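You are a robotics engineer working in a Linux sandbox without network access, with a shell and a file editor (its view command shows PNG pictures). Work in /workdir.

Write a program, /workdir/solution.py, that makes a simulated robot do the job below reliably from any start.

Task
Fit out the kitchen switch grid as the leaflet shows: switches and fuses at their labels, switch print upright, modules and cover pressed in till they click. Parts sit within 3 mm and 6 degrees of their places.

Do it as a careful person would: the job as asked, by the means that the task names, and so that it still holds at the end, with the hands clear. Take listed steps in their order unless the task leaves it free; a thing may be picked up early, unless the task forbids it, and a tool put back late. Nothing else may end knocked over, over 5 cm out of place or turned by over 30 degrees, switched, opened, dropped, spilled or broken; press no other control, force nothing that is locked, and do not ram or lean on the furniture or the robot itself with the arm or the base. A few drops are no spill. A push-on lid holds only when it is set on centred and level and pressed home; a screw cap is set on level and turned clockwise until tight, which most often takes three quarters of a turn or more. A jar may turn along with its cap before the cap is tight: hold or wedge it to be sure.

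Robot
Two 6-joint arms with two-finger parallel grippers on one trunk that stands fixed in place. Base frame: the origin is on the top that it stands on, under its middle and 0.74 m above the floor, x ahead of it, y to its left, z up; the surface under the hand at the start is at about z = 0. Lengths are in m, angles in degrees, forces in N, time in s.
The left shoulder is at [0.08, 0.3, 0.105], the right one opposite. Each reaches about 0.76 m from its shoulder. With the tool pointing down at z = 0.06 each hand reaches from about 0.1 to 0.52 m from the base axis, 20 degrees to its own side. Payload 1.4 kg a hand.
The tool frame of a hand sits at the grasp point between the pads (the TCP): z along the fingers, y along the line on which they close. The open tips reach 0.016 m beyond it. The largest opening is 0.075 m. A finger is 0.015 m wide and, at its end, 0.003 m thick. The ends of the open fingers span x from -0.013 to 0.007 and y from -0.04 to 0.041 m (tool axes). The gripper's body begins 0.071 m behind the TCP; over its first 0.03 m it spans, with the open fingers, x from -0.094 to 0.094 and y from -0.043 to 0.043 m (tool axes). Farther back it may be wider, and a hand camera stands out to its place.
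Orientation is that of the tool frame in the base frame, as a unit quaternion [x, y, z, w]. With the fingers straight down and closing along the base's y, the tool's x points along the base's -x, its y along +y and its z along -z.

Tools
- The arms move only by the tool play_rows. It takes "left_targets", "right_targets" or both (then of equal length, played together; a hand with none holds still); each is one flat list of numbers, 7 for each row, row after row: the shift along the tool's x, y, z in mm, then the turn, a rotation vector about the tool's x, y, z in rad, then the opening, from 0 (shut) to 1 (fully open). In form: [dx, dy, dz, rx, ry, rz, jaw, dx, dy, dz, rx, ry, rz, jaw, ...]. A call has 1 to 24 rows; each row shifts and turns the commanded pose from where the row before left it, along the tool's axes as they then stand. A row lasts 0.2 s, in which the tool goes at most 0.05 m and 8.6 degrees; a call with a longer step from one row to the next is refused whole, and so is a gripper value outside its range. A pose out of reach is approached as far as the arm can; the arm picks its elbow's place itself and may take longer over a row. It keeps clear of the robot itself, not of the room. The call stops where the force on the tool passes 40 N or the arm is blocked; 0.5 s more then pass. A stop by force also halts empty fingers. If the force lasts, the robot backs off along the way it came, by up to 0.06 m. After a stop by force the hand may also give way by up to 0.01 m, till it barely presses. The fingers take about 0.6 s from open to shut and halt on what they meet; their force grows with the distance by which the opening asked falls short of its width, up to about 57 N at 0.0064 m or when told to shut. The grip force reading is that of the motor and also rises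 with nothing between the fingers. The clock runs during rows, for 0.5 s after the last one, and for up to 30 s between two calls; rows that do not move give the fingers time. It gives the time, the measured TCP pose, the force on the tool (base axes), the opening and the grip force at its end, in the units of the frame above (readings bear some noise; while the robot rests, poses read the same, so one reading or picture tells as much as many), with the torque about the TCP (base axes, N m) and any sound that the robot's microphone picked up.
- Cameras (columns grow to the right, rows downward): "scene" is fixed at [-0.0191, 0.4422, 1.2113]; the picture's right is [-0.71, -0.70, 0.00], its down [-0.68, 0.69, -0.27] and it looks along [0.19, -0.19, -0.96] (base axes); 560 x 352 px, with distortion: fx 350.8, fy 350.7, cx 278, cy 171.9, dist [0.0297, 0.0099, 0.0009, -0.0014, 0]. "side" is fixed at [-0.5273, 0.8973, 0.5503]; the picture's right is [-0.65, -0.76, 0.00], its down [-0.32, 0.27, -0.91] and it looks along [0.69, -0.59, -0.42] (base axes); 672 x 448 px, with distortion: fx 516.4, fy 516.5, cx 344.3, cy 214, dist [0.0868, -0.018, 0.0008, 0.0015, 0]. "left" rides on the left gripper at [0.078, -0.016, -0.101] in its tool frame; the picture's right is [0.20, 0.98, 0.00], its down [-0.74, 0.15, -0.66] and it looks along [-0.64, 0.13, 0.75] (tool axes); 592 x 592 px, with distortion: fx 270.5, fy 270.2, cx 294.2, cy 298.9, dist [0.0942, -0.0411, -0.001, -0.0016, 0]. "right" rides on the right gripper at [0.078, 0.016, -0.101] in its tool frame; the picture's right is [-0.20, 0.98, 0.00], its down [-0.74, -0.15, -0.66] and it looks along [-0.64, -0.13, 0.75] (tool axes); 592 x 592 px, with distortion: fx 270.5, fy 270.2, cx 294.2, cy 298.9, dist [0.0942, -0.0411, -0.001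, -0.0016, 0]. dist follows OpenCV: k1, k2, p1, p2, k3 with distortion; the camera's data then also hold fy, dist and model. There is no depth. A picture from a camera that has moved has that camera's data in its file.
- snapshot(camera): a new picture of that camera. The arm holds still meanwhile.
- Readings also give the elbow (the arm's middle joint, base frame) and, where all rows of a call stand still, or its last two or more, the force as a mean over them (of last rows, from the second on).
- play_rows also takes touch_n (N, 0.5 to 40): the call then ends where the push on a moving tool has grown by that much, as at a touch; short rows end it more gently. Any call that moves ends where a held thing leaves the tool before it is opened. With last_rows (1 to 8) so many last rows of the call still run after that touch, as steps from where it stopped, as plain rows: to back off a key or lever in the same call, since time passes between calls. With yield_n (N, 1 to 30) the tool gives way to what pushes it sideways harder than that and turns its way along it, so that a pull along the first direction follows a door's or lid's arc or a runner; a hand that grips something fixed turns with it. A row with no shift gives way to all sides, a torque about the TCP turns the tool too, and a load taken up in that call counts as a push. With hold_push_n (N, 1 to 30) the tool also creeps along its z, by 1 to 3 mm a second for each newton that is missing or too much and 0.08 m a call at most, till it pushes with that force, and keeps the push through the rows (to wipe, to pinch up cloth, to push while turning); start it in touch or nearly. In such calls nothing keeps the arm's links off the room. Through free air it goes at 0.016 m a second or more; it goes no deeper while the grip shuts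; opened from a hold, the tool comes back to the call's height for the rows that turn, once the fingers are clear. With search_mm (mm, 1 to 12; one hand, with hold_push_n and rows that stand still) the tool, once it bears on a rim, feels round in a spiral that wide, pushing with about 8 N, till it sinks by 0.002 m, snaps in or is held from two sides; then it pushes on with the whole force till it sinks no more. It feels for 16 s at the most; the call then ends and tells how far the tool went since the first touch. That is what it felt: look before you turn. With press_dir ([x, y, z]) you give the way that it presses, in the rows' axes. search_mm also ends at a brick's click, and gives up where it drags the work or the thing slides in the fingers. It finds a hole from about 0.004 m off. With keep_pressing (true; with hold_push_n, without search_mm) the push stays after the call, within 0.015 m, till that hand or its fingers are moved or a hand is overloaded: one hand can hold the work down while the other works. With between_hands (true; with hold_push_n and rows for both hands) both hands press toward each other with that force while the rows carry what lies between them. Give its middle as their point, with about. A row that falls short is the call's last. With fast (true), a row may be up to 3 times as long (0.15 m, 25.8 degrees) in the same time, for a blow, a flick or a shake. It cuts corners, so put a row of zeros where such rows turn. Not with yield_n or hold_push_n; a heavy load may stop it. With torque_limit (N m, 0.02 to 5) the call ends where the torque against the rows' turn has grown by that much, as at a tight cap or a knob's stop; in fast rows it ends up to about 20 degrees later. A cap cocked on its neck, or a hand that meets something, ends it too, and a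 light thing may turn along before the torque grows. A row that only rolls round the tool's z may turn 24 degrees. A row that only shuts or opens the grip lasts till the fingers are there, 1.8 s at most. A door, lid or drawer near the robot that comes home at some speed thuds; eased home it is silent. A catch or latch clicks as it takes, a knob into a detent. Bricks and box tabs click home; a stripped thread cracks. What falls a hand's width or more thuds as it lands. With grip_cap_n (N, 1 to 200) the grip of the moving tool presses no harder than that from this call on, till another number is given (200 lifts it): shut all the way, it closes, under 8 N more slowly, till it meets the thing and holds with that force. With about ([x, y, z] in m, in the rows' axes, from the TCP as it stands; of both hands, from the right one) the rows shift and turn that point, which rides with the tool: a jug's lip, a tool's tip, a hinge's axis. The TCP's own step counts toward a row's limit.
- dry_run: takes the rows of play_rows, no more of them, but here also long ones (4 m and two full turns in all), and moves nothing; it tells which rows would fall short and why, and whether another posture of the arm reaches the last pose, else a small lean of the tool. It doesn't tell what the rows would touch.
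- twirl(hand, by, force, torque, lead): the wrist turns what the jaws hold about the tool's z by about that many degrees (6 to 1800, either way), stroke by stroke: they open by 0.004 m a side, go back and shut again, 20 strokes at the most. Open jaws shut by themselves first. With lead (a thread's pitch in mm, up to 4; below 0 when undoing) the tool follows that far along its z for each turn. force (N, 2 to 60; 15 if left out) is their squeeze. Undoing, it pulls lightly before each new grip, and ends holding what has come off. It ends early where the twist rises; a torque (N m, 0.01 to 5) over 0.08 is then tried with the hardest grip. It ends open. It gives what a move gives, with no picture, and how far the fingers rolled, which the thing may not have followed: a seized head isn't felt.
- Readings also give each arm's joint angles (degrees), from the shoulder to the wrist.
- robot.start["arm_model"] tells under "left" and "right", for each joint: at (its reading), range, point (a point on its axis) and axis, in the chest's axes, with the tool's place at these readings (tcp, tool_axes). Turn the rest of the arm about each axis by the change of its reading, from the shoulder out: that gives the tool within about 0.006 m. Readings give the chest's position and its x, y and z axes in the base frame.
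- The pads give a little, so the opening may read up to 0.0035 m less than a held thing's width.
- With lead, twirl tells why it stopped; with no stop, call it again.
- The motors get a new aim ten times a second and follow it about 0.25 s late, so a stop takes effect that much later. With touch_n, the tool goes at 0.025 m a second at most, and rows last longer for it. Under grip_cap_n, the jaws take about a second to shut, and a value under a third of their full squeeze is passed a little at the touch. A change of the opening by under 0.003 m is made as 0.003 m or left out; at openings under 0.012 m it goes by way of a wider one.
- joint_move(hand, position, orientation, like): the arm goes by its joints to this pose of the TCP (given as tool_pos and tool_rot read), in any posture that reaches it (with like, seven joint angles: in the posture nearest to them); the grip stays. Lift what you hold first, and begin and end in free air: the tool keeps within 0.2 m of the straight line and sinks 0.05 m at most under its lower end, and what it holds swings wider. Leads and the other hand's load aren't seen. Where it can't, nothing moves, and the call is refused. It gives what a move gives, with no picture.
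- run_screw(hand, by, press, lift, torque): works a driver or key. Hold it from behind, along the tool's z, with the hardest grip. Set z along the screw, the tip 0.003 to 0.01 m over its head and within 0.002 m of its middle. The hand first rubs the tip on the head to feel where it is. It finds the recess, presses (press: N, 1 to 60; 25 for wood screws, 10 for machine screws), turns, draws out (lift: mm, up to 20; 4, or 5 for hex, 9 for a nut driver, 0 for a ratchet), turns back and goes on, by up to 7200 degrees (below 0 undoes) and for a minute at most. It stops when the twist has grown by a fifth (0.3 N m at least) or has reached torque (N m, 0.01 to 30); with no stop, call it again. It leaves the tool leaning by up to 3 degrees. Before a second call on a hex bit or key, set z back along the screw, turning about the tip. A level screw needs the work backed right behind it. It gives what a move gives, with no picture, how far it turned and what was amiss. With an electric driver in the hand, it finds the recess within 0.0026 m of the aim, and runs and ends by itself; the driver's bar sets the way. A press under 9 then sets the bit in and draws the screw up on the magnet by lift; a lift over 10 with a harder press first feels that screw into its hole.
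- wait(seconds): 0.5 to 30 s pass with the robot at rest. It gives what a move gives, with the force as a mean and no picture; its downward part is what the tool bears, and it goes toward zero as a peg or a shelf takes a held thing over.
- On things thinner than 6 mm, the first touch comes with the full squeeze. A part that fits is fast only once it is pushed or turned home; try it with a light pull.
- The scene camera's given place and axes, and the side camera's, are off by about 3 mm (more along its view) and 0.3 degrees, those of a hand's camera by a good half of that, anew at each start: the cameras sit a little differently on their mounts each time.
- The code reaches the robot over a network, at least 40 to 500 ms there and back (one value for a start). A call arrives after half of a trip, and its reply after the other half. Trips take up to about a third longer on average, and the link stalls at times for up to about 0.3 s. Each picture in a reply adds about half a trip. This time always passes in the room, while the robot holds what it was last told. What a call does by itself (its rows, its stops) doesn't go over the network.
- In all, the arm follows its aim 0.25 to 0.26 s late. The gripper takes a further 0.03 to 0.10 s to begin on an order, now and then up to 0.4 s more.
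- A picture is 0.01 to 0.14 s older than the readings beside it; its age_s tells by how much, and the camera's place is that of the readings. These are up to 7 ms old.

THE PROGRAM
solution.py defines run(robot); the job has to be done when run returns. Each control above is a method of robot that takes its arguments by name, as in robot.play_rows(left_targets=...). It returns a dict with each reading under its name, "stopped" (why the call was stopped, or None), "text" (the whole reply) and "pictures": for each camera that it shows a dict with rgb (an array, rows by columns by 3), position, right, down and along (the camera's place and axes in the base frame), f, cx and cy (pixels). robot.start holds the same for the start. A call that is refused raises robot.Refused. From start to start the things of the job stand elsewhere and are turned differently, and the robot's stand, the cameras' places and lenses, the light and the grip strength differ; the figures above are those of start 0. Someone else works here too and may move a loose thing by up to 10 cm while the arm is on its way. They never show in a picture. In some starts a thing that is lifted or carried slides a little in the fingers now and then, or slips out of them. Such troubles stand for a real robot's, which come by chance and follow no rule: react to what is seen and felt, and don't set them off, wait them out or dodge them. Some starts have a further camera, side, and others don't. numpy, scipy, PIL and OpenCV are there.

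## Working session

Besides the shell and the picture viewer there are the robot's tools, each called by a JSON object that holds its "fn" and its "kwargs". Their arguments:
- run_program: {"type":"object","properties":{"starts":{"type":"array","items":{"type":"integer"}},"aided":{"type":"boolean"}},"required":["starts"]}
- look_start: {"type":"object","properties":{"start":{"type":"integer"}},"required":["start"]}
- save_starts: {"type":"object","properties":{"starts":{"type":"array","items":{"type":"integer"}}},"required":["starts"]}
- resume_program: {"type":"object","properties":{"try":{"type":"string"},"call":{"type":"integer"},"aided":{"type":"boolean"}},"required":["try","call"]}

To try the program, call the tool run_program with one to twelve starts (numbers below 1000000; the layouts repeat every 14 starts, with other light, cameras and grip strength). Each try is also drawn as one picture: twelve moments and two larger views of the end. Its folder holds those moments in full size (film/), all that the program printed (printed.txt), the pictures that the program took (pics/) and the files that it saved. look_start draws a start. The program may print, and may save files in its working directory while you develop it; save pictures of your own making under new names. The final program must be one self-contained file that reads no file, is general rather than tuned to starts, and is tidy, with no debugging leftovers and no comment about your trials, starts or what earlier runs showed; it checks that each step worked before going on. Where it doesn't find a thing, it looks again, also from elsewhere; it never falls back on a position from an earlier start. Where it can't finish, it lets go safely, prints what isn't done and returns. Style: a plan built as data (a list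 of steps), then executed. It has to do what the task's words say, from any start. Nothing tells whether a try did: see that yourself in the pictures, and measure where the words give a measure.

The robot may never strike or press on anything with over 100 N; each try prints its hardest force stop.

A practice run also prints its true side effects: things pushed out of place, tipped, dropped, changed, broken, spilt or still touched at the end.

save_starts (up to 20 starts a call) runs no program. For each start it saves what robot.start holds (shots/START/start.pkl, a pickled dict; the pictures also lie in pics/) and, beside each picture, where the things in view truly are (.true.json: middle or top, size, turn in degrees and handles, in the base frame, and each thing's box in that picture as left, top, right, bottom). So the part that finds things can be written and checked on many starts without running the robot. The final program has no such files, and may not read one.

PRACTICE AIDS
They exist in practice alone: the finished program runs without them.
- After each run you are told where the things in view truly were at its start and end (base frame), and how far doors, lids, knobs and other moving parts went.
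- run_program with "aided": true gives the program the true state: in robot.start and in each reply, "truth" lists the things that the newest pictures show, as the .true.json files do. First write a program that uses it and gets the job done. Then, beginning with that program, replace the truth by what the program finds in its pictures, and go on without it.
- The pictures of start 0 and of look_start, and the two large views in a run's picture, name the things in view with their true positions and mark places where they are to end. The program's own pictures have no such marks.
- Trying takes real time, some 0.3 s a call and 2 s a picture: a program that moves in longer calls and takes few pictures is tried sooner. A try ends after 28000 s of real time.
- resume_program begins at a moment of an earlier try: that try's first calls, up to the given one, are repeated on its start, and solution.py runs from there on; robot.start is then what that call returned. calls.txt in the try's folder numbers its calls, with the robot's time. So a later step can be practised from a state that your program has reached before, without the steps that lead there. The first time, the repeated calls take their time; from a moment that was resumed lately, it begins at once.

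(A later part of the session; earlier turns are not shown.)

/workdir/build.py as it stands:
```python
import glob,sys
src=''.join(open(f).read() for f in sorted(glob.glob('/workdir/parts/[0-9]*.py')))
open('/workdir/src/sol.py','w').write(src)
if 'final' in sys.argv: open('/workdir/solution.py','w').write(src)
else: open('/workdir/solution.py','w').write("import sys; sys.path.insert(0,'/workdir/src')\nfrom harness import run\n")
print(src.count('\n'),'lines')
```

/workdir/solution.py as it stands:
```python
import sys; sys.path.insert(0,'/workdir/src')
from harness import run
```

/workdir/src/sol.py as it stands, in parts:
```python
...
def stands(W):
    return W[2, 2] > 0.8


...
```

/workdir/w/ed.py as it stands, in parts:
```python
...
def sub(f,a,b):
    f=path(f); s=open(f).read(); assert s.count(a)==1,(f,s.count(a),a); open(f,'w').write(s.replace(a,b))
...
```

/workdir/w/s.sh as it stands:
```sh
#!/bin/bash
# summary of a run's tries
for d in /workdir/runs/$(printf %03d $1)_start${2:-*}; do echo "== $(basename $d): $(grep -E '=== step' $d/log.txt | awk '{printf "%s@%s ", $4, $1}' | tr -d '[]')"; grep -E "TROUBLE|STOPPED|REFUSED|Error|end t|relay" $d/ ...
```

```bash
cd /workdir; python build.py; cd w; (timeout 500 python t67.py 0 > t67_0.txt 2>&1 &) ; timeout 500 python t67.py 1 > t67_1.txt 2>&1; sleep 5; sort -n t67_0.txt t67_1.txt | cut -c1-200
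```

```text
2034 lines
0 23 20 hob swi 36 up 0.54 over 0.43 side 0.31 over 0.36 => up low -1 merit 1.43 gen True | askew +0.01 2d up  2s
1 23 20 hood sw 68 up 0.47 over 0.29 end 0.29 end 0.28 => up low -1 merit 1.26 gen True | askew +0.01 1d up  2s
2 23 20 hood sw 163 over 0.27 over 0.32 up 0.26 end 0.19 => over low -14 merit 0.78 gen False | askew +0.14 15d over  2s
3 23 20 hood sw 207 over 0.39 over 0.41 up 0.41 end 0.27 => over low -4 merit 1.11 gen False | askew -0.01 14d over  2s
4 23 20 oven sw 240 end 0.37 end 0.44 end 0.31 over 0.37 => end low -2 merit 1.28 gen True | askew +0.03 2d end  2s
5 23 20 oven sw 265 up 0.43 over 0.38 over 0.31 end 0.32 => up low -2 merit 1.29 gen True | askew +0.00 2d up  2s
6 23 20 hood sw 348 side 0.44 over 0.32 over 0.30 up 0.27 => side low -2 merit 1.26 gen True | askew +0.00 1d side  2s
7 23 20 hood sw 381 up 0.40 over 0.34 over 0.36 end 0.28 => up low 1 merit 1.26 gen True | askew +0.00 2d up  2s
8 23 20 microwa 419 up 0.51 over 0.37 over 0.35 end 0.34 => up low -0 merit 1.47 gen True | askew +0.01 1d up  2s
9 23 20 fridge  457 up 0.53 over 0.40 end 0.34 over 0.37 => up low -1 merit 1.48 gen True | askew -0.00 0d up  2s
10 23 20 washer  479 up 0.52 end 0.34 over 0.39 over 0.41 => up low -1 merit 1.48 gen True | askew +0.00 1d up  2s
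11 23 20 fridge  508 up 0.51 over 0.35 over 0.36 side 0.27 => up low -1 merit 1.46 gen True | askew +0.00 2d up  2s
12 23 20 fuse mo 544 up 0.58 over 0.38 end 0.28 end 0.32 => up low 1 merit 1.54 gen True | askew -0.00 1d up  2s
13 23 20 fuse mo 586 up 0.58 up 0.58 over 0.42 end 0.32 => up low 2 merit 1.54 gen True | askew +0.01 1d up  2s
14 23 20 fuse mo 618 up 0.58 over 0.42 side 0.25 end 0.31 => up low 1 merit 1.52 gen True | askew -0.00 0d up  2s
15 23 20 fuse mo 640 up 0.60 over 0.45 side 0.31 end 0.32 => up low 0 merit 1.55 gen True | askew +0.00 1d up  2s
16 23 20 fuse mo 677 up 0.62 over 0.45 side 0.31 side 0.31 => up low 1 merit 1.57 gen True | askew -0.00 1d up  2s
17 23 20 fuse mo 710 up 0.59 over 0.44 side 0.27 end 0.29 => up low 1 merit 1.50 gen True | askew -0.05 3d up  2s
18 23 20 fuse mo 743 up 0.53 over 0.43 end 0.24 end 0.25 => up low 1 merit 1.46 gen True | askew +0.00 1d up  2s
19 23 20 fuse mo 770 side 0.53 side 0.53 over 0.26 side 0.29 => side low -1 merit 1.50 gen True | askew +0.01 1d side  2s
20 23 20 fuse mo 801 up 0.60 over 0.44 end 0.28 side 0.29 => up low 1 merit 1.58 gen True | askew -0.00 2d up  2s
21 23 20 13 A fu 845 up 0.52 end 0.45 end 0.38 up 0.34 => up low 10 merit 1.04 gen True | askew +0.01 4d up  1s
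22 23 20 3 A fus 864 up 0.56 end 0.42 end 0.34 up 0.30 => up low 8 merit 1.42 gen True | askew +0.01 2d up  1s
23 23 20 3 A fus 1027 up 0.55 end 0.38 end 0.34 end 0.33 => up low 8 merit 1.40 gen True | askew +0.02 2d up  1s
24 23 20 3 A fus 1055 side 0.66 over 0.37 end 0.36 side 0.39 => side low -0 merit 1.62 gen True | askew +0.00 1d side  1s
25 23 20 3 A fus 1080 up 0.61 up 0.61 over 0.37 end 0.37 => up low 2 merit 1.50 gen True | askew -0.00 1d up  1s
26 23 20 13 A fu 1108 up 0.55 end 0.36 over 0.43 end 0.33 => up low 7 merit 1.21 gen True | askew +0.00 8d up  1s
27 23 20 13 A fu 1136 up 0.55 end 0.38 end 0.33 end 0.34 => up low 8 merit 1.30 gen True | askew +0.03 2d up  1s
28 23 20 5 A fus 1175 end 0.47 up 0.59 over 0.42 end 0.34 => up low 9 merit 1.46 gen True | askew +0.02 2d up  1s
29 23 20 13 A fu 1196 side 0.54 up 0.37 over 0.35 over 0.35 => side low -0 merit 1.18 gen True | askew +0.04 8d side  2s
30 23 20 5 A fus 1215 side 0.69 end 0.36 over 0.39 side 0.33 => side low -0 merit 1.73 gen True | askew +0.01 2d side  1s
31 23 20 5 A fus 1244 up 0.67 end 0.48 over 0.45 end 0.42 => up low 2 merit 1.67 gen True | askew +0.00 1d up  1s
32 23 20 13 A fu 1275 side 0.55 up 0.37 side 0.38 over 0.37 => side low 1 merit 1.22 gen True | askew +0.02 8d side  2s
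33 23 20 13 A fu 1304 side 0.59 side 0.59 up 0.37 up 0.30 => side low -2 merit 1.38 gen True | askew -0.00 7d side  1s
34 23 20 13 A fu 1328 up 0.59 end 0.37 end 0.38 up 0.59 => up low 2 merit 1.42 gen True | askew -0.00 1d up  1s
35 23 26 hob swi 37 up 0.40 over 0.37 over 0.40 end 0.30 => up low -1 merit 1.17 gen True | askew +0.00 3d up  2s
36 23 26 hood sw 83 up 0.32 end 0.23 over 0.28 over 0.25 => up low -2 merit 1.12 gen True | askew +0.00 3d up  2s
37 23 26 oven sw 104 over 0.49 over 0.41 up 0.33 up 0.32 => over low -5 merit 1.41 gen True | askew +0.03 2d over  2s
38 23 26 oven sw 176 over 0.49 over 0.41 up 0.33 up 0.32 => over low -5 merit 1.39 gen True | askew +0.03 2d over  2s
39 23 26 hood sw 220 over 0.38 over 0.40 up 0.40 end 0.25 => up low 2 merit 1.26 gen False | askew +0.01 16d over  2s
40 23 26 hood sw 222 up 0.37 over 0.33 over 0.30 up 0.31 => up low 2 merit 1.10 gen False | askew -0.01 1d up  2s
41 23 26 oven sw 245 over 0.48 over 0.41 up 0.32 up 0.33 => over low -6 merit 1.37 gen True | askew +0.03 2d over  2s
42 23 26 hood sw 331 over 0.41 over 0.36 up 0.41 end 0.22 => over low 9 merit 1.22 gen False | askew +0.02 4d over  2s
43 23 26 hood sw 333 up 0.38 over 0.31 over 0.32 up 0.30 => up low 2 merit 1.11 gen False | askew -0.01 11d up  2s
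44 23 26 hood sw 415 over 0.41 over 0.37 up 0.40 end 0.27 => over low 9 merit 1.21 gen False | askew +0.01 7d over  2s
45 23 26 hood sw 566 over 0.42 over 0.37 up 0.41 end 0.27 => over low 9 merit 1.22 gen False | askew +0.02 4d over  2s
46 23 26 hood sw 568 up 0.39 over 0.32 over 0.33 up 0.33 => up low 2 merit 1.12 gen False | askew -0.04 11d up  2s
47 23 26 oven sw 638 over 0.34 over 0.44 end 0.27 up 0.30 => over low -7 merit 1.33 gen True | askew +0.03 13d over  2s
48 23 26 oven sw 664 over 0.36 over 0.51 up 0.32 end 0.24 => over low -5 merit 1.46 gen True | askew +0.03 14d over  2s
49 23 26 oven sw 687 end 0.38 over 0.22 up 0.19 over 0.24 => end low -5 merit 1.21 gen True | askew -0.00 3d end  2s
50 23 26 oven sw 690 end 0.34 over 0.22 over 0.22 end 0.16 => end low -4 merit 1.15 gen True | askew +0.03 3d end  2s
51 23 26 oven sw 693 end 0.36 over 0.23 over 0.26 up 0.20 => end low 0 merit 1.17 gen True | askew +0.08 4d end  2s
52 23 26 hood sw 701 over 0.39 over 0.35 up 0.42 end 0.24 => up low 2 merit 1.27 gen False | askew +0.01 5d over  2s
53 23 26 hood sw 703 up 0.40 up 0.39 over 0.31 over 0.32 => up low 2 merit 1.14 gen False | askew -0.06 14d up  2s
54 23 26 oven sw 736 end 0.40 up 0.21 over 0.23 over 0.22 => end low -6 merit 1.25 gen True | askew -0.01 3d end  2s
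55 23 26 oven sw 739 end 0.35 over 0.22 over 0.17 end 0.18 => end low -4 merit 1.17 gen True | askew +0.03 4d end  2s
56 23 26 oven sw 742 end 0.35 over 0.25 over 0.24 end 0.16 => end low -0 merit 1.15 gen True | askew +0.09 4d end  2s
57 23 26 oven sw 744 end 0.37 over 0.24 over 0.23 up 0.23 => end low 0 merit 1.19 gen True | askew +0.08 4d end  2s
58 21 5 13 A fu 57 side 0.66 up 0.43 end 0.38 side 0.33 => side low 17 merit 1.58 gen True | askew -0.00 1d side TRUE 81 low 0.015 1s
59 21 5 fridge  106 side 0.48 side 0.26 over 0.27 over 0.26 => side low 1 merit 1.40 gen True | askew +0.02 2d side TRUE 84 low -0.002 2s
60 21 5 3 A fus 129 up 0.57 end 0.31 over 0.36 end 0.35 => up low 8 merit 1.44 gen True | askew +0.01 1d up TRUE 0 low 0.008 1s
61 21 5 13 A fu 129 side 0.60 up 0.43 side 0.37 end 0.38 => side low 17 merit 1.33 gen True | askew +0.00 0d side TRUE 81 low 0.015 1s
62 21 5 13 A fu 176 side 0.63 up 0.49 end 0.34 end 0.33 => side low 17 merit 1.48 gen True | askew -0.00 1d side TRUE 81 low 0.015 1s
63 21 5 3 A fus 220 side 0.63 end 0.36 up 0.28 side 0.36 => side low 17 merit 1.57 gen True | askew -0.05 3d side TRUE 81 low 0.015 1s
64 21 5 13 A fu 220 side 0.62 end 0.33 side 0.32 up 0.34 => side low 16 merit 1.40 gen True | askew +0.00 0d side TRUE 81 low 0.015 2s
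65 21 8 13 A fu 56 end 0.27 up 0.32 over 0.33 end 0.30 => over low 13 merit 0.80 gen True | askew -0.01 25d end TRUE 25 low 0.007 1s
66 21 8 13 A fu 56 up 0.56 end 0.33 end 0.26 side 0.22 => up low 4 merit 1.25 gen True | askew -0.01 1d up TRUE 0 low 0.008 1s
67 21 8 5 A fus 77 end 0.35 up 0.45 over 0.38 end 0.40 => up low -3 merit 1.33 gen True | askew +0.10 12d up TRUE 12 low 0.007 1s
68 21 8 fuse mo 152 side 0.62 over 0.37 end 0.40 end 0.25 => side low -2 merit 1.61 gen True | askew +0.00 1d side TRUE 84 low -0.002 2s
69 21 8 13 A fu 180 over 0.37 end 0.29 end 0.25 side 0.29 => over low 14 merit 0.97 gen True | askew +0.05 15d over TRUE 25 low 0.007 1s
70 21 8 5 A fus 180 end 0.39 up 0.54 end 0.31 up 0.54 => up low 5 merit 1.45 gen True | askew +0.01 3d up TRUE 0 low 0.008 1s
71 21 8 fuse mo 180 side 0.53 up 0.27 side 0.31 end 0.22 => side low -3 merit 1.38 gen True | askew -0.02 0d side TRUE 84 low -0.002 2s
72 21 8 13 A fu 224 up 0.32 over 0.29 end 0.31 end 0.30 => up low 10 merit 0.78 gen True | askew +0.04 11d up TRUE 25 low 0.007 1s
73 21 8 oven sw 248 side 0.45 side 0.38 side 0.21 over 0.25 => side low -1 merit 1.34 gen True | askew +0.01 2d side TRUE 84 low -0.002 2s
74 21 8 fuse mo 270 side 0.51 end 0.32 over 0.39 side 0.27 => side low -4 merit 1.46 gen True | askew +0.02 2d side TRUE 84 low -0.002 2s
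75 21 8 13 A fu 290 up 0.34 over 0.31 end 0.29 end 0.30 => up low 6 merit 0.79 gen True | askew +0.03 6d up TRUE 25 low 0.007 1s
76 21 8 13 A fu 313 side 0.56 up 0.26 over 0.33 end 0.29 => side low -8 merit 1.35 gen True | askew +0.01 3d side TRUE 81 low -0.003 1s
77 21 8 3 A fus 313 side 0.63 end 0.33 side 0.34 side 0.31 => side low -9 merit 1.54 gen True | askew +0.01 1d side TRUE 81 low -0.003 1s
```

```bash
cd /workdir; echo '{"drop":[1,3,5,8,13,17,19]}' > cfg.json; python build.py
```

```text
2034 lines
```

{"fn": "run_program", "kwargs": {"starts": [26,20]}}

```text
start 26: the program ran to its end; ended at 91 s after 39 calls; force stops 0; side effects: none; picture: runs/024_start26/film.png
truly, at the start (base frame, m): thirteen amp fuse carrier middle [0.232, -0.156, 0.023], turned 176.0 degrees; three amp fuse carrier middle [0.19, -0.095, 0.023], turned 176.0 degrees; three amp fuse carrier middle [0.277, -0.16, 0.023], turned 176.0 degrees; thirteen amp fuse carrier middle [0.282, -0.102, 0.023], turned 176.0 degrees; five amp fuse carrier middle [0.236, -0.098, 0.023], turned 176.0 degrees; thirteen amp fuse carrier middle [0.186, -0.152, 0.023], turned 176.0 degrees; locking frame middle [0.476, 0.59, 0.018], turned -56.0 degrees; oven switch module middle [0.272, 0.554, 0.019], turned -59.0 degrees; hob switch module middle [0.172, 0.485, 0.019], turned -96.0 degrees; hood switch module middle [0.272, 0.631, 0.019], turned -84.0 degrees; microwave switch module middle [0.123, 0.54, 0.019], turned -97.0 degrees; fridge switch module middle [0.097, 0.434, 0.019], turned -114.0 degrees; washer switch module middle [0.246, 0.493, 0.019], turned -73.0 degrees; fuse module middle [0.127, 0.178, 0.017], turned -92.0 degrees; fuse module middle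 [0.138, 0.11, 0.017], turned -55.0 degrees; fuse module middle [0.124, 0.044, 0.017], turned -87.0 degrees
truly, at the end (base frame, m): thirteen amp fuse carrier middle [0.232, -0.156, 0.023], turned 176.0 degrees; three amp fuse carrier middle [0.19, -0.095, 0.023], turned 176.0 degrees; three amp fuse carrier middle [0.277, -0.16, 0.023], turned 176.0 degrees; thirteen amp fuse carrier middle [0.282, -0.102, 0.023], turned 176.0 degrees; five amp fuse carrier middle [0.236, -0.098, 0.023], turned 176.0 degrees; thirteen amp fuse carrier middle [0.186, -0.152, 0.023], turned 176.0 degrees; locking frame middle [0.476, 0.59, 0.018], turned -56.0 degrees; oven switch module middle [0.341, 0.629, 0.012], turned -173.0 degrees; hob switch module middle [0.172, 0.485, 0.019], turned -96.0 degrees; hood switch module middle [0.271, 0.636, 0.019], turned -63.0 degrees; microwave switch module middle [0.123, 0.54, 0.019], turned -97.0 degrees; fridge switch module middle [0.097, 0.434, 0.019], turned -114.0 degrees; washer switch module middle [0.246, 0.493, 0.019], turned -73.0 degrees; fuse module middle [0.127, 0.178, 0.017], turned -92.0 degrees; fuse module middle [0.138, 0.11, 0.017], turned -55.0 degrees; fuse module middle [0.124, 0.044, 0.017], turned -87.0 degrees
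Could not yet fit the oven switch: dropped for practice
elf.find(thing)
  File "/workdir/src/sol.py", line 1494, in find
    W = self.confirm(thing, best)
  File "/workdir/src/sol.py", line 1476, in confirm
    return self.second_look(thing, sighted)
           ~~~~~~~~~~~~~~~~^^^^^^^^^^^^^^^^
  File "/workdir/src/sol.py", line 1451, in second_look
    if len(poses) < 6 and all(apart(W, other)[1] > 10 * DEG for other in poses + [poses[0] @ FLIP] * stands(poses[0])):
                                                                                 ~~~~~~~~~~~~~~~~~~^~~~~~~~~~~~~~~~~~
TypeError: can't multiply sequence by non-int of type 'numpy.bool'

start 20: the program ran to its end; ended at 81 s after 40 calls; force stops 0; side effects: none; picture: runs/024_start20/film.png
truly, at the start (base frame, m): thirteen amp fuse carrier middle [0.201, -0.642, 0.023], turned -175.0 degrees; three amp fuse carrier middle [0.15, -0.589, 0.023], turned -175.0 degrees; three amp fuse carrier middle [0.246, -0.638, 0.023], turned -175.0 degrees; thirteen amp fuse carrier middle [0.241, -0.58, 0.023], turned -175.0 degrees; five amp fuse carrier middle [0.195, -0.584, 0.023], turned -175.0 degrees; thirteen amp fuse carrier middle [0.155, -0.646, 0.023], turned -175.0 degrees; locking frame middle [0.425, 0.053, 0.018], turned -87.0 degrees; oven switch module middle [0.302, 0.054, 0.019], turned -92.0 degrees; hob switch module middle [0.123, -0.085, 0.019], turned -114.0 degrees; hood switch module middle [0.258, 0.158, 0.019], turned -79.0 degrees; microwave switch module middle [0.19, 0.096, 0.019], turned -87.0 degrees; fridge switch module middle [0.121, 0.062, 0.019], turned -68.0 degrees; washer switch module middle [0.288, -0.008, 0.019], turned -120.0 degrees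; fuse module middle [0.149, -0.356, 0.017], turned -111.0 degrees; fuse module middle [0.138, -0.434, 0.017], turned -96.0 degrees; fuse module middle [0.134, -0.492, 0.017], turned -99.0 degrees
truly, at the end (base frame, m): thirteen amp fuse carrier middle [0.201, -0.642, 0.023], turned -175.0 degrees; three amp fuse carrier middle [0.15, -0.589, 0.023], turned -175.0 degrees; three amp fuse carrier middle [0.246, -0.638, 0.023], turned -175.0 degrees; thirteen amp fuse carrier middle [0.241, -0.58, 0.023], turned -175.0 degrees; five amp fuse carrier middle [0.195, -0.584, 0.023], turned -175.0 degrees; thirteen amp fuse carrier middle [0.155, -0.646, 0.023], turned -175.0 degrees; locking frame middle [0.425, 0.053, 0.018], turned -87.0 degrees; oven switch module middle [0.298, 0.006, 0.02], turned 21.0 degrees; hob switch module middle [0.123, -0.085, 0.019], turned -114.0 degrees; hood switch module middle [0.258, 0.158, 0.019], turned -79.0 degrees; microwave switch module middle [0.19, 0.096, 0.019], turned -87.0 degrees; fridge switch module middle [0.121, 0.062, 0.019], turned -68.0 degrees; washer switch module middle [0.273, -0.029, 0.019], turned -96.0 degrees; fuse module middle [0.149, -0.356, 0.017], turned -111.0 degrees; fuse module middle [0.138, -0.434, 0.017], turned -96.0 degrees; fuse module middle [0.134, -0.492, 0.017], turned -99.0 degrees
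Could not yet fit the oven switch: dropped for practice
elf.find(thing)
  File "/workdir/src/sol.py", line 1494, in find
    W = self.confirm(thing, best)
  File "/workdir/src/sol.py", line 1476, in confirm
    return self.second_look(thing, sighted)
           ~~~~~~~~~~~~~~~~^^^^^^^^^^^^^^^^
  File "/workdir/src/sol.py", line 1451, in second_look
    if len(poses) < 6 and all(apart(W, other)[1] > 10 * DEG for other in poses + [poses[0] @ FLIP] * stands(poses[0])):
                                                                                 ~~~~~~~~~~~~~~~~~~^~~~~~~~~~~~~~~~~~
TypeError: can't multiply sequence by non-int of type 'numpy.bool'
```

```bash
cd /workdir/w; cat ed.py; python - <<'E'
from ed import *
sub('40',"    return W[2, 2] > 0.8","    return bool(W[2, 2] > 0.8)")
E
cd ..; python build.py; python -m pyflakes src/sol.py 2>&1 | head
```

```text
import glob
def path(f): return glob.glob('/workdir/parts/'+f+'*')[0]
def sub(f,a,b):
    f=path(f); s=open(f).read(); assert s.count(a)==1,(f,s.count(a),a); open(f,'w').write(s.replace(a,b))
def cut(f,a,b,new):
    f=path(f); s=open(f).read(); assert s.count(a)==1,(f,s.count(a),a); i=s.index(a); j=s.index(b,i+1) if b else len(s); open(f,'w').write(s[:i]+new+s[j:])
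2034 lines
python3.13: No module named pyflakes
```

{"fn": "run_program", "kwargs": {"starts": [26,20]}}

```text
start 26: the program ran to its end; ended at 1072 s after 504 calls; force stops 0; side effects: none; picture: runs/025_start26/film.png
truly, at the start (base frame, m): thirteen amp fuse carrier middle [0.232, -0.156, 0.023], turned 176.0 degrees; three amp fuse carrier middle [0.19, -0.095, 0.023], turned 176.0 degrees; three amp fuse carrier middle [0.277, -0.16, 0.023], turned 176.0 degrees; thirteen amp fuse carrier middle [0.282, -0.102, 0.023], turned 176.0 degrees; five amp fuse carrier middle [0.236, -0.098, 0.023], turned 176.0 degrees; thirteen amp fuse carrier middle [0.186, -0.152, 0.023], turned 176.0 degrees; locking frame middle [0.476, 0.59, 0.018], turned -56.0 degrees; oven switch module middle [0.272, 0.554, 0.019], turned -59.0 degrees; hob switch module middle [0.172, 0.485, 0.019], turned -96.0 degrees; hood switch module middle [0.272, 0.631, 0.019], turned -84.0 degrees; microwave switch module middle [0.123, 0.54, 0.019], turned -97.0 degrees; fridge switch module middle [0.097, 0.434, 0.019], turned -114.0 degrees; washer switch module middle [0.246, 0.493, 0.019], turned -73.0 degrees; fuse module middle [0.127, 0.178, 0.017], turned -92.0 degrees; fuse module middle [0.138, 0.11, 0.017], turned -55.0 degrees; fuse module middle [0.124, 0.044, 0.017], turned -87.0 degrees
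truly, at the end (base frame, m): thirteen amp fuse carrier middle [0.232, -0.156, 0.023], turned 176.0 degrees; three amp fuse carrier middle [0.19, -0.095, 0.023], turned 176.0 degrees; three amp fuse carrier middle [0.277, -0.16, 0.023], turned 176.0 degrees; thirteen amp fuse carrier middle [0.282, -0.102, 0.023], turned 176.0 degrees; five amp fuse carrier middle [0.236, -0.098, 0.023], turned 176.0 degrees; thirteen amp fuse carrier middle [0.186, -0.152, 0.023], turned 176.0 degrees; locking frame middle [0.476, 0.59, 0.018], turned -56.0 degrees; oven switch module middle [0.299, 0.365, 0.043], turned -90.0 degrees; hob switch module middle [0.299, 0.339, 0.043], turned -90.0 degrees; hood switch module middle [0.299, 0.313, 0.043], turned -90.0 degrees; microwave switch module middle [0.299, 0.287, 0.044], turned -90.0 degrees; fridge switch module middle [0.049, 0.435, 0.012], turned -156.0 degrees; washer switch module middle [0.299, 0.235, 0.043], turned -90.0 degrees; fuse module middle [0.127, 0.178, 0.017], turned -92.0 degrees; fuse module middle [0.138, 0.11, 0.017], turned -55.0 degrees; fuse module middle [0.124, 0.044, 0.017], turned -87.0 degrees
Could not yet fit the oven switch: dropped for practice
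Could not yet fit the hood switch: dropped for practice
Could not yet fit the oven switch: the oven switch has slid in the fingers
Could not yet fit the fridge switch: dropped for practice
Could not yet fit the fridge switch: there is no way to bring the fridge switch within reach
Could not yet fit the fridge switch: there is no way to bring the fridge switch within reach
Could not yet fit the fridge switch: the fridge switch is not to be seen
Could not yet fit the fridge switch: there is no way to bring the fridge switch within reach
Could not yet fit the fridge switch: the fridge switch is not to be seen
Could not yet fit the fridge switch: there is no way to bring the fridge switch within reach
Could not yet fit the fridge switch: the fridge switch is not to be seen
Not done: fit the fridge switch; fit the oven's fuse module; fit the hob's fuse module; fit the hood's fuse module; fit the microwave's fuse module; fit the fridge's fuse module; fit the washer's fuse module; fit the oven's 13 A fuse carrier; fit the hob's 3 A fuse carrier; fit the hood's 3 A fuse carrier; fit the microwave's 13 A fuse carrier; fit the fridge's 5 A fuse carrier; fit the washer's 13 A fuse carrier; lay the locking frame on; press the cover on

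start 20: the program ran to its end; ended at 1078 s after 549 calls; force stops 0; side effects: none; picture: runs/025_start20/film.png
truly, at the start (base frame, m): thirteen amp fuse carrier middle [0.201, -0.642, 0.023], turned -175.0 degrees; three amp fuse carrier middle [0.15, -0.589, 0.023], turned -175.0 degrees; three amp fuse carrier middle [0.246, -0.638, 0.023], turned -175.0 degrees; thirteen amp fuse carrier middle [0.241, -0.58, 0.023], turned -175.0 degrees; five amp fuse carrier middle [0.195, -0.584, 0.023], turned -175.0 degrees; thirteen amp fuse carrier middle [0.155, -0.646, 0.023], turned -175.0 degrees; locking frame middle [0.425, 0.053, 0.018], turned -87.0 degrees; oven switch module middle [0.302, 0.054, 0.019], turned -92.0 degrees; hob switch module middle [0.123, -0.085, 0.019], turned -114.0 degrees; hood switch module middle [0.258, 0.158, 0.019], turned -79.0 degrees; microwave switch module middle [0.19, 0.096, 0.019], turned -87.0 degrees; fridge switch module middle [0.121, 0.062, 0.019], turned -68.0 degrees; washer switch module middle [0.288, -0.008, 0.019], turned -120.0 degrees; fuse module middle [0.149, -0.356, 0.017], turned -111.0 degrees; fuse module middle [0.138, -0.434, 0.017], turned -96.0 degrees; fuse module middle [0.134, -0.492, 0.017], turned -99.0 degrees
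truly, at the end (base frame, m): thirteen amp fuse carrier middle [0.201, -0.642, 0.023], turned -175.0 degrees; three amp fuse carrier middle [0.15, -0.589, 0.023], turned -175.0 degrees; three amp fuse carrier middle [0.246, -0.638, 0.023], turned -175.0 degrees; thirteen amp fuse carrier middle [0.241, -0.58, 0.023], turned -175.0 degrees; five amp fuse carrier middle [0.195, -0.584, 0.023], turned -175.0 degrees; thirteen amp fuse carrier middle [0.155, -0.646, 0.023], turned -175.0 degrees; locking frame middle [0.425, 0.053, 0.018], turned -87.0 degrees; oven switch module middle [0.299, -0.135, 0.044], turned -90.0 degrees; hob switch module middle [0.299, -0.161, 0.044], turned -90.0 degrees; hood switch module middle [0.299, -0.187, 0.043], turned -90.0 degrees; microwave switch module middle [0.299, -0.213, 0.044], turned -90.0 degrees; fridge switch module middle [0.057, 0.048, 0.021], turned -141.0 degrees; washer switch module middle [0.299, -0.265, 0.044], turned -90.0 degrees; fuse module middle [0.149, -0.356, 0.017], turned -111.0 degrees; fuse module middle [0.138, -0.434, 0.017], turned -96.0 degrees; fuse module middle [0.134, -0.492, 0.017], turned -99.0 degrees
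Could not yet fit the oven switch: dropped for practice
Could not yet fit the hood switch: dropped for practice
Could not yet fit the oven switch: the oven switch has slid in the fingers
Could not yet fit the fridge switch: dropped for practice
Could not yet fit the fridge switch: there is no way to bring the fridge switch within reach
Could not yet fit the fridge switch: there is no way to bring the fridge switch within reach
Could not yet fit the fridge switch: the fridge switch is not to be seen
Could not yet fit the fridge switch: there is no way to bring the fridge switch within reach
Could not yet fit the fridge switch: the fridge switch is not to be seen
Could not yet fit the fridge switch: there is no way to bring the fridge switch within reach
Could not yet fit the fridge switch: the fridge switch is not to be seen
Not done: fit the fridge switch; fit the oven's fuse module; fit the hob's fuse module; fit the hood's fuse module; fit the microwave's fuse module; fit the fridge's fuse module; fit the washer's fuse module; fit the oven's 13 A fuse carrier; fit the hob's 3 A fuse carrier; fit the hood's 3 A fuse carrier; fit the microwave's 13 A fuse carrier; fit the fridge's 5 A fuse carrier; fit the washer's 13 A fuse carrier; lay the locking frame on; press the cover on
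```

```bash
cd /workdir; w/s.sh 25 '*' 30; grep -n -A40 "PRACTICE DROP 5" runs/025_start26/log.txt | cut -c1-170 | grep -v "^.*errors" | head -20; grep -E "fridge" runs/025_start26/log.txt | cut -c1-170 | head -30;  grep -E "fridge" runs/025_start20/log.txt | cut -c1-170 | head -30
```

```text
== 025_start20: 0@0 1@16 2@35 3@78 1@99 1@137 3@212 4@251 5@279 6@299 5@388 5@396 5@402 5@446 5@452 5@495 5@502 
[32] TROUBLE dropped for practice
[96] TROUBLE dropped for practice
[106] relay 21.3867 ('left', 80, 0.038200000000000005, array([0.27, 0.09, 0.01]), array([-0.7, -0.7,  0.1]))
[135] TROUBLE the oven switch has slid in the fingers
[150] relay 3.777 ('left', 60, 0.0344, array([0.2 , 0.04, 0.  ]), array([0., 0., 1.]))
[297] TROUBLE dropped for practice
[305] relay 14.649 ('left', 80, 0.0344, array([0.23, 0.09, 0.01]), array([0.7, 0.7, 0.1]))
[340] relay 3.5567 ('left', -50, 0.0344, array([ 0.16, -0.02,  0.  ]), array([0., 0., 1.]))
[394] TROUBLE there is no way to bring the fridge switch within reach
[400] TROUBLE there is no way to bring the fridge switch within reach
[444] TROUBLE the fridge switch is not to be seen
[450] TROUBLE there is no way to bring the fridge switch within reach
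[493] TROUBLE the fridge switch is not to be seen
[500] TROUBLE there is no way to bring the fridge switch within reach
[545] TROUBLE the fridge switch is not to be seen
[549] end t 1077.9 real 1301 cpu 143
== 025_start26: 0@0 1@16 2@36 3@69 1@89 1@136 3@173 4@246 5@278 6@313 5@344 5@354 5@363 5@405 5@412 5@453 5@461 
[34] TROUBLE dropped for practice
[87] TROUBLE dropped for practice
[95] relay 19.1935 ('left', 40, 0.038200000000000005, array([0.14, 0.62, 0.01]), array([0.99, 0.  , 0.1 ]))
[119] relay 3.1344 ('left', 60, 0.0344, array([0.2 , 0.54, 0.  ]), array([0., 0., 1.]))
[133] TROUBLE the oven switch has slid in the fingers
[180] relay 7.4033 ('left', -50, 0.0344, array([0.16, 0.6 , 0.  ]), array([0., 0., 1.]))
[182] relay 8.0256 ('left', -50, 0.0344, array([0.2 , 0.54, 0.  ]), array([0., 0., 1.]))
[295] relay 2.4916 ('left', -20, 0.0344, array([0.2 , 0.54, 0.  ]), array([0., 0., 1.]))
[311] TROUBLE dropped for practice
[352] TROUBLE there is no way to bring the fridge switch within reach
[361] TROUBLE there is no way to bring the fridge switch within reach
[403] TROUBLE the fridge switch is not to be seen
[410] TROUBLE there is no way to bring the fridge switch within reach
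[451] TROUBLE the fridge switch is not to be seen
[459] TROUBLE there is no way to bring the fridge switch within reach
[501] TROUBLE the fridge switch is not to be seen
[504] end t 1071.7 real 1293 cpu 150
176:[311] PRACTICE DROP 5
177-[311] TROUBLE dropped for practice
179-[313] === step 6 t 616.4 real 785 fit the washer switch
180-[313]   sighted 298 washer switch [245.88 494.59  19.58] 0 0.4912 True
181-[316]   sighted 316 washer switch [245.37 494.79  19.06] 0 0.4375 True
182-[319]   second 319 0.4356 -0.994 [-0.26 -0.76 -0.65 -0.   -0.    0.49] [ 0. -0.  1.]
183-[319] washer switch [0.24 0.49 0.  ] -72.7973 ('left', np.float64(4.959663649106716e-05), 0) [ 0. -0.  1.]
184-[321]   measure part 321 0.5 [-0.68  0.61 -1.03 -0.02  0.35 -0.28] ('at', array([244.88, 495.48,  -0.85]), np.float64(-73.1))
185-[321] pick 0.0038 0.7383
186-[325] opening 0.0331 [1.5 2.3 3.5] [ 0.23 -0.   -0.68  0.    0.08  0.  ]
187-[326] gauge 0.47 [ 0.67 -0.06 -0.43  0.14 -0.73 -0.33] 0.0331
188-[329] drift 0.2
189-[329]   measure grid 329 0.54 [ 0.1  -0.09 -0.17  0.13 -0.2   0.11] 
190-[329] miss [ 0.39 -0.14 16.28 -0.28  0.45 -0.12]
191-[336] drift 0.2
192-[336]   measure grid 336 0.56 [ 0.29 -0.11  0.22  0.17 -0.14 -0.03] 
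193-[336] miss [-0.1  -0.42 -0.56 -0.32  0.01  0.04]
194-[337]     [-0.17  0.69 11.72  0.26  0.02  0.04] [0.2 0.8 4.5] 4
195-[338]     [-0.18  0.69  6.35  0.39  0.01  0.02] [-0.4  0.2  4. ] 4
196-[339]     press 10 [297.64 235.01  68.64] [-1.1  0.1 12.5] 0
[278] === step 5 t 565.8 real 727 fit the fridge switch
[278]   sighted 252 fridge switch [ 95.89 434.11  18.77] 0 0.3931 True
[280]   sighted 280 fridge switch [ 95.9  434.61  18.8 ] 0 0.4202 True
[284] fridge switch [0.1  0.43 0.  ] -113.3316 None [0. 0. 1.]
[344] === step 5 t 667.8 real 854 fit the fridge switch
[346]   sighted 283 fridge switch [ 95.36 434.8   18.08] 0 0.3963 True
[346]   sighted 119 fridge switch [ 94.55 432.52  18.35] 0 0.4027 True
[346]   sighted 95 fridge switch [ 91.72 434.44  19.07] 0 0.3513 True
[346]   sighted 41 fridge switch [ 94.35 434.03  18.16] 0 0.4358 True
[346]   sighted 38 fridge switch [ 95.78 434.86  20.17] 0 0.4973 True
[346]   sighted 346 fridge switch [ 46.65 437.05   9.13] 84 0.4857 True
[348]   sighted 348 fridge switch [ 47.56 437.33   7.88] 84 0.4463 True
[351] fridge switch [0.07 0.44 0.01] -155.7718 None [-0.91 -0.41  0.1 ]
[352] TROUBLE there is no way to bring the fridge switch within reach
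[354] === step 5 t 693.8 real 887 fit the fridge switch
[357]   sighted 357 fridge switch [ 47.22 437.09   8.26] 84 0.4675 True
[360] fridge switch [0.06 0.44 0.01] -155.8966 None [-0.91 -0.41  0.1 ]
[361] TROUBLE there is no way to bring the fridge switch within reach
[363] === step 5 t 715.4 real 911 fit the fridge switch
[363]   sighted 360 fridge switch [ 47.35 435.69  11.39] 84 0.4389 True
[363]   sighted 351 fridge switch [ 47.56 436.02  11.47] 84 0.439 True
[366]   sighted 366 fridge switch [ 47.76 437.44   8.07] 84 0.4559 True
[368]   sighted 368 fridge switch [ 46.97 436.86  10.51] 84 0.4955 True
[403]   sighted 403 fridge switch [ 47.09 435.93  10.86] 84 0.4559 True
[403] TROUBLE the fridge switch is not to be seen
[405] === step 5 t 824.6 real 1029 fit the fridge switch
[407]   sighted 407 fridge switch [ 47.62 436.21  11.64] 84 0.4826 True
[409] fridge switch [0.07 0.44 0.01] -155.8297 None [-0.91 -0.41  0.1 ]
[410] TROUBLE there is no way to bring the fridge switch within reach
[412] === step 5 t 841.2 real 1049 fit the fridge switch
[279] === step 5 t 464.6 real 594 fit the fridge switch
[279]   sighted 255 fridge switch [121.98  63.8   19.48] 0 0.5358 True
[281]   sighted 281 fridge switch [123.15  62.81  19.76] 0 0.5359 True
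[284] fridge switch [0.12 0.06 0.  ] -68.5669 ('right', np.float64(3.7812543416275157), 0) [ 0. -0.  1.]
[388] === step 5 t 677.5 real 855 fit the fridge switch
[390]   sighted 390 fridge switch [59.51 48.87 20.48] 0 0.3338 True
[392]   sighted 392 fridge switch [60.43 49.46 18.69] 0 0.3335 True
[394] fridge switch [0.07 0.04 0.03] -144.2297 None [-0.52  0.72 -0.47]
[394] TROUBLE there is no way to bring the fridge switch within reach
[396] === step 5 t 694.2 real 876 fit the fridge switch
[398]   sighted 398 fridge switch [60.46 49.3  19.52] 0 0.3612 True
[400] fridge switch [0.07 0.04 0.03] -143.7861 None [-0.52  0.71 -0.47]
[400] TROUBLE there is no way to bring the fridge switch within reach
[402] === step 5 t 708.3 real 893 fit the fridge switch
[402]   sighted 394 fridge switch [59.84 46.74 18.13] 0 0.2503 True
[402]   sighted 283 fridge switch [121.48  63.45  18.77] 0 0.5114 True
[402]   sighted 253 fridge switch [122.58  63.48  18.83] 0 0.5692 True
[402]   sighted 216 fridge switch [120.83  63.22  18.57] 0 0.5164 True
[402]   sighted 174 fridge switch [122.79  66.52  18.39] 0 0.5226 True
[402]   sighted 172 fridge switch [122.5   65.64  18.16] 0 0.5902 True
[402]   sighted 153 fridge switch [122.56  65.33  18.21] 0 0.5943 True
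[402]   sighted 40 fridge switch [123.53  65.38  18.74] 0 0.5611 True
[402]   sighted 400 fridge switch [57.98 50.15 21.71] 118 0.4962 True
[402]   sighted 398 fridge switch [59.22 50.57 20.96] 118 0.6026 True
[402]   sighted 394 fridge switch [58.68 50.27 23.03] 118 0.4807 True
[404]   sighted 404 fridge switch [60.18 49.76 18.94] 0 0.3364 True
[404]   sighted 404 fridge switch [58.14 51.98 18.26] 118 0.537 True
[406]   sighted 406 fridge switch [59.93 49.45 19.16] 0 0.3164 True
[444]   sighted 444 fridge switch [59.86 51.24 18.76] 0 0.3402 True
[444]   sighted 444 fridge switch [58.1  52.47 18.96] 118 0.544 True
```

View /workdir/runs/025_start26/film.png

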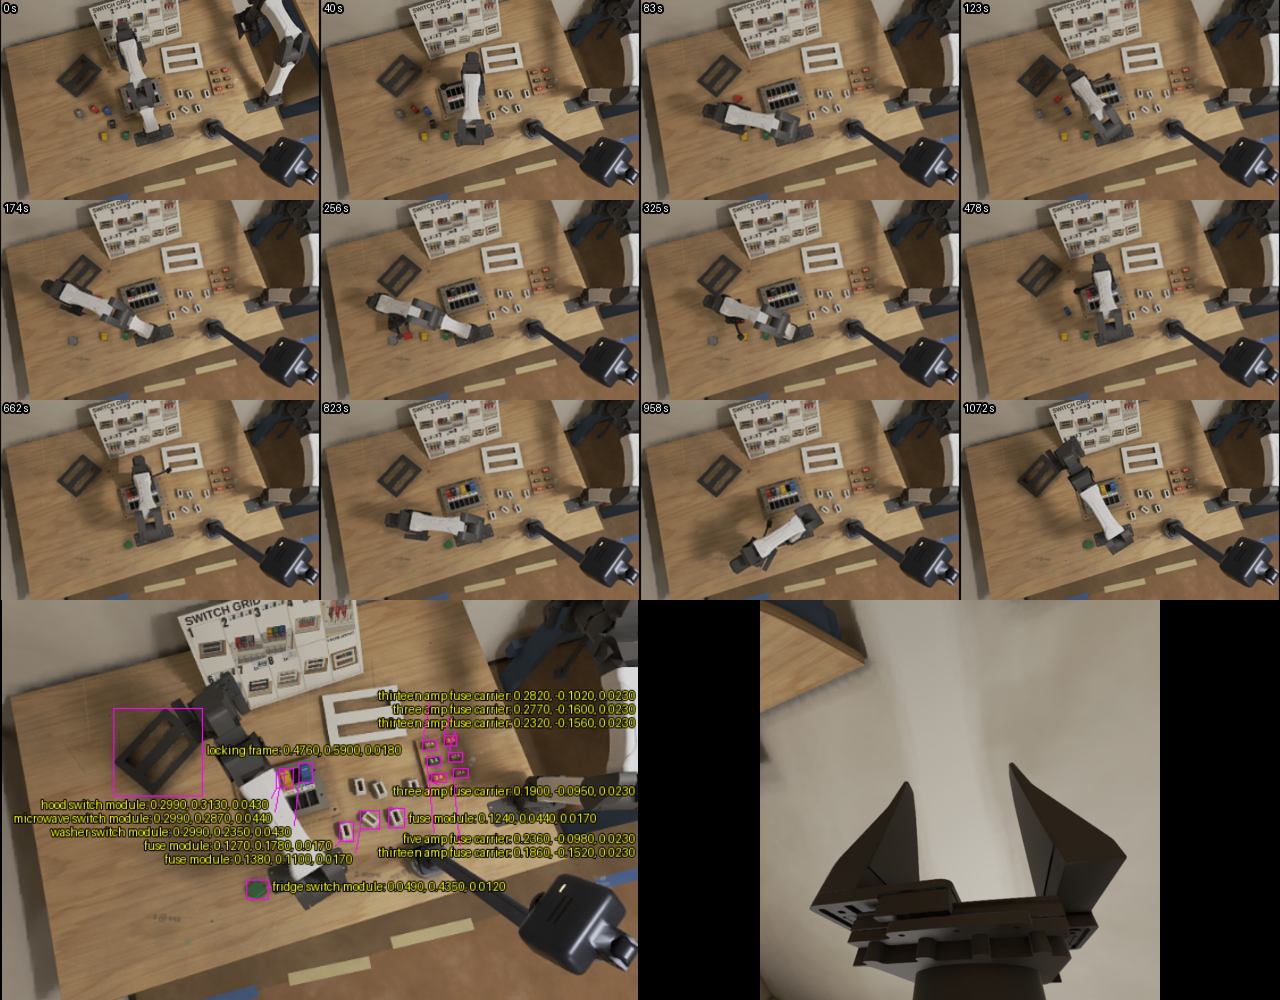

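```bash
cd /workdir; ls runs; grep -l "slipped out\|slid in" runs/0*/log.txt; for s in 20 26; do echo == $s; grep -B8 -A3 "slipped out" runs/020_start$s/log.txt | grep -v errors | cut -c1-170; done
```

```text
002_start3
003_start0
004_start0
005_start0
006_start0
007_start0
008_start0
009_start0
010_start0
011_start0
011_start4
012_start4
013_start0
013_start4
014_start4
015_start0
015_start4
016_start0
017_start0
018_start0
019_start1
019_start12
019_start2
019_start3
020_start16
020_start17
020_start20
020_start26
021_start5
021_start8
022_start20
022_start26
023_start20
023_start26
024_start20
024_start26
025_start20
025_start26
runs/025_start20/log.txt
runs/025_start26/log.txt
== 20
== 26
```

```bash
cd /workdir; for s in 16 17 20 26; do echo == $s; grep -n "TROUBLE" runs/020_start$s/log.txt | head; done; for s in 20 26; do echo == $s; grep -m2 -B9 -A2 "TROUBLE" runs/020_start$s/log.txt | grep -v errors | cut -c1-170; done
```

```text
== 16
== 17
637:[604] TROUBLE the fuse module is no longer where it was
684:[653] TROUBLE the fuse module is not to be seen
853:[878] TROUBLE the 13 A fuse carrier does not go in
911:[956] TROUBLE the 13 A fuse carrier does not go in
1045:[1183] TROUBLE the cover is not to be seen
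1049:[1233] TROUBLE the cover is not to be seen
1052:[1282] TROUBLE the cover is not to be seen
1055:[1331] TROUBLE the cover is not to be seen
1058:[1380] TROUBLE the cover is not to be seen
1062:[1429] TROUBLE the cover is not to be seen
== 20
65:[64] TROUBLE stopped in row 4 (right hand): the held thing left the tool; the commanded pose is now the measured one
138:[124] TROUBLE the hob switch is not to be seen
181:[172] TROUBLE the hob switch is not to be seen
228:[220] TROUBLE the hob switch is not to be seen
270:[267] TROUBLE the hob switch is not to be seen
280:[277] TROUBLE stopped in row 9 (left hand): the force on the tool passed its limit at 40 N (the readings are from after the stop); the commanded pose is now the measured one
316:[322] TROUBLE the hob switch is not to be seen
358:[365] TROUBLE the hob switch is not to be seen
== 26
242:[268] TROUBLE stopped in row 6 (left hand): the held thing left the tool; the commanded pose is now the measured one
290:[309] TROUBLE the fuse module is no longer where it was
488:[514] TROUBLE the fuse module is not to be seen
515:[558] TROUBLE the fuse module is not to be seen
543:[604] TROUBLE the fuse module is not to be seen
571:[650] TROUBLE the fuse module is not to be seen
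599:[696] TROUBLE the fuse module is not to be seen
629:[742] TROUBLE the fuse module is not to be seen
660:[788] TROUBLE the fuse module is not to be seen
686:[831] TROUBLE the fuse module is not to be seen
== 20
[54]   genuine 54 hob switch black [ 0.37 -0.04] [ 0.28  0.16 -0.7  -0.16  0.  ]
[54]   genuine 54 hob switch black [ 0.41 -0.03] [ 0.24  0.4  -0.7  -0.16  0.  ]
[54]   measure part 54 0.56 [ 0.2   0.11 -0.11 -0.11  0.26 -0.07] ('at', array([124.66, -82.8 ,   0.11]), np.float64(-113.8))
[55] hob switch [ 0.12 -0.08  0.  ] -113.7663 ('right', np.float64(2.897334592533699), 0)
[57]   measure part 57 0.57 [-0.6   0.62 -0.16  0.02  0.34 -0.24] ('at', array([125.2 , -82.65,  -0.19]), np.float64(-114.0))
[57] pick 0.0021 0.6233
[61] opening 0.0332 [-0.5 -0.9  2.3] [ 0.35 -0.    0.18  0.   -0.08 -0.  ]
[62] gauge 0.55 [-0.79 -0.1   0.04 -0.12 -0.4   0.14] 0.0332
[64] STOPPED stopped in row 4 (right hand): the held thing left the tool; the commanded pose is now the measured one
[64] TROUBLE stopped in row 4 (right hand): the held thing left the tool; the commanded pose is now the measured one
[69]   genuine 69 hob switch black [ 0.13 -0.06] [ 0.22  0.64 -0.61 -0.09  0.  ]
[69]   genuine 69 hob switch black [ 0.37 -0.04] [ 0.27  0.12 -0.5  -0.09  0.  ]
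--
[122]   genuine 122 hob switch black [0.49 0.04] [ 0.29  0.24 -0.07 -0.1   0.  ]
[122]   genuine 122 hob switch black [0.49 0.09] [ 0.2   0.23 -0.54  0.02  0.  ]
[122]   genuine 122 hob switch black [ 0.44 -0.03] [ 0.26  0.45 -0.74 -0.14  0.  ]
[122]   genuine 122 hob switch black [0.42 0.05] [ 0.22  0.37 -0.96 -0.13  0.  ]
[124]   genuine 124 hob switch black [0.25 0.14] [ 0.27  0.23 -0.55 -0.05  0.  ]
[124]   genuine 124 hob switch black [0.36 0.01] [ 0.24  0.13 -0.17  0.06  0.  ]
[124]   genuine 124 hob switch black [ 0.36 -0.04] [ 0.21  0.29 -0.43 -0.1   0.  ]
[124]   genuine 124 hob switch black [0.05 0.2 ] [ 0.25  0.33 -0.47 -0.1   0.  ]
[124]   genuine 124 hob switch black [ 0.41 -0.03] [ 0.27  0.52 -0.44 -0.09  0.  ]
[124] TROUBLE the hob switch is not to be seen
[129]   genuine 129 hob switch black [0.1  0.32] [ 0.24  0.33 -0.75 -0.14  0.  ]
[129]   genuine 129 hob switch black [0.37 0.13] [ 0.21  0.39 -0.83 -0.15  0.  ]
== 26
[259]   genuine 259 fuse module white [ 0.34 -0.01] [ 0.27  0.27 -1.07  0.02  0.  ]
[259]   genuine 259 fuse module white [0.12 0.05] [ 0.58  0.68  0.41 -0.19  1.  ]
[259]   measure part 259 0.54 [-0.22 -0.21  0.28  0.05 -0.11  0.05] ('at', array([205.97,  63.53,   2.41]), np.float64(-82.7))
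[259] fuse module [0.21 0.06 0.  ] -82.6831 ('left', np.float64(3.9670547723247296e-05), 0)
[261]   measure part 261 0.52 [ 0.47  0.71 -0.18  0.05 -0.22 -0.23] ('at', array([206.55,  63.36,   2.15]), np.float64(-82.9))
[261] pick 0.0023 0.1434
[265] opening 0.0331 [-0.4 -2.4  3.5] [ 0.21  0.   -0.1  -0.   -0.06 -0.  ]
[266] gauge 0.52 [-0.68 -0.01  0.81 -0.13 -0.21  0.01] 0.0331
[268] STOPPED stopped in row 6 (left hand): the held thing left the tool; the commanded pose is now the measured one
[268] TROUBLE stopped in row 6 (left hand): the held thing left the tool; the commanded pose is now the measured one
[273]   genuine 273 fuse module white [0.23 0.03] [ 0.24  0.84  0.24 -0.13  0.  ]
[273]   genuine 273 fuse module white [0.34 0.  ] [ 0.21  0.27 -0.5  -0.02  0.  ]
--
[307]   genuine 307 fuse module white [0.14 0.11] [ 0.54  0.73  0.57 -0.18  1.  ]
[307]   genuine 307 fuse module white [0.37 0.14] [ 0.31  0.37  0.5  -0.17  0.  ]
[307]   genuine 307 fuse module white [0.13 0.18] [ 0.62  0.74  0.72 -0.2   1.  ]
[307]   genuine 307 fuse module white [0.13 0.18] [ 0.62  0.74  0.72 -0.2   1.  ]
[307]   genuine 307 fuse module white [0.36 0.09] [ 0.25  0.27 -0.39  0.02  0.  ]
[307]   genuine 307 fuse module white [0.41 0.07] [ 0.26  0.03 -0.09 -0.03  0.  ]
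[307]   measure part 307 0.54 [-0.17 -0.05  0.01  0.02 -0.14  0.02] ('at', array([138.16, 112.7 ,   0.93]), np.float64(-54.7))
[307] fuse module [0.14 0.11 0.  ] -54.7093 ('left', np.float64(4.778581322817388e-05), 0)
[309]   measure part 309 0.06 [ 2.01 -6.19  0.2  -0.02 -0.04 15.4 ] 
[309] TROUBLE the fuse module is no longer where it was
[313]   genuine 313 fuse module white [0.23 0.03] [ 0.26  0.91  0.72 -0.19  0.  ]
[313]   genuine 313 fuse module white [ 0.19 -0.02] [ 0.49  0.96  0.71 -0.19  1.  ]
```

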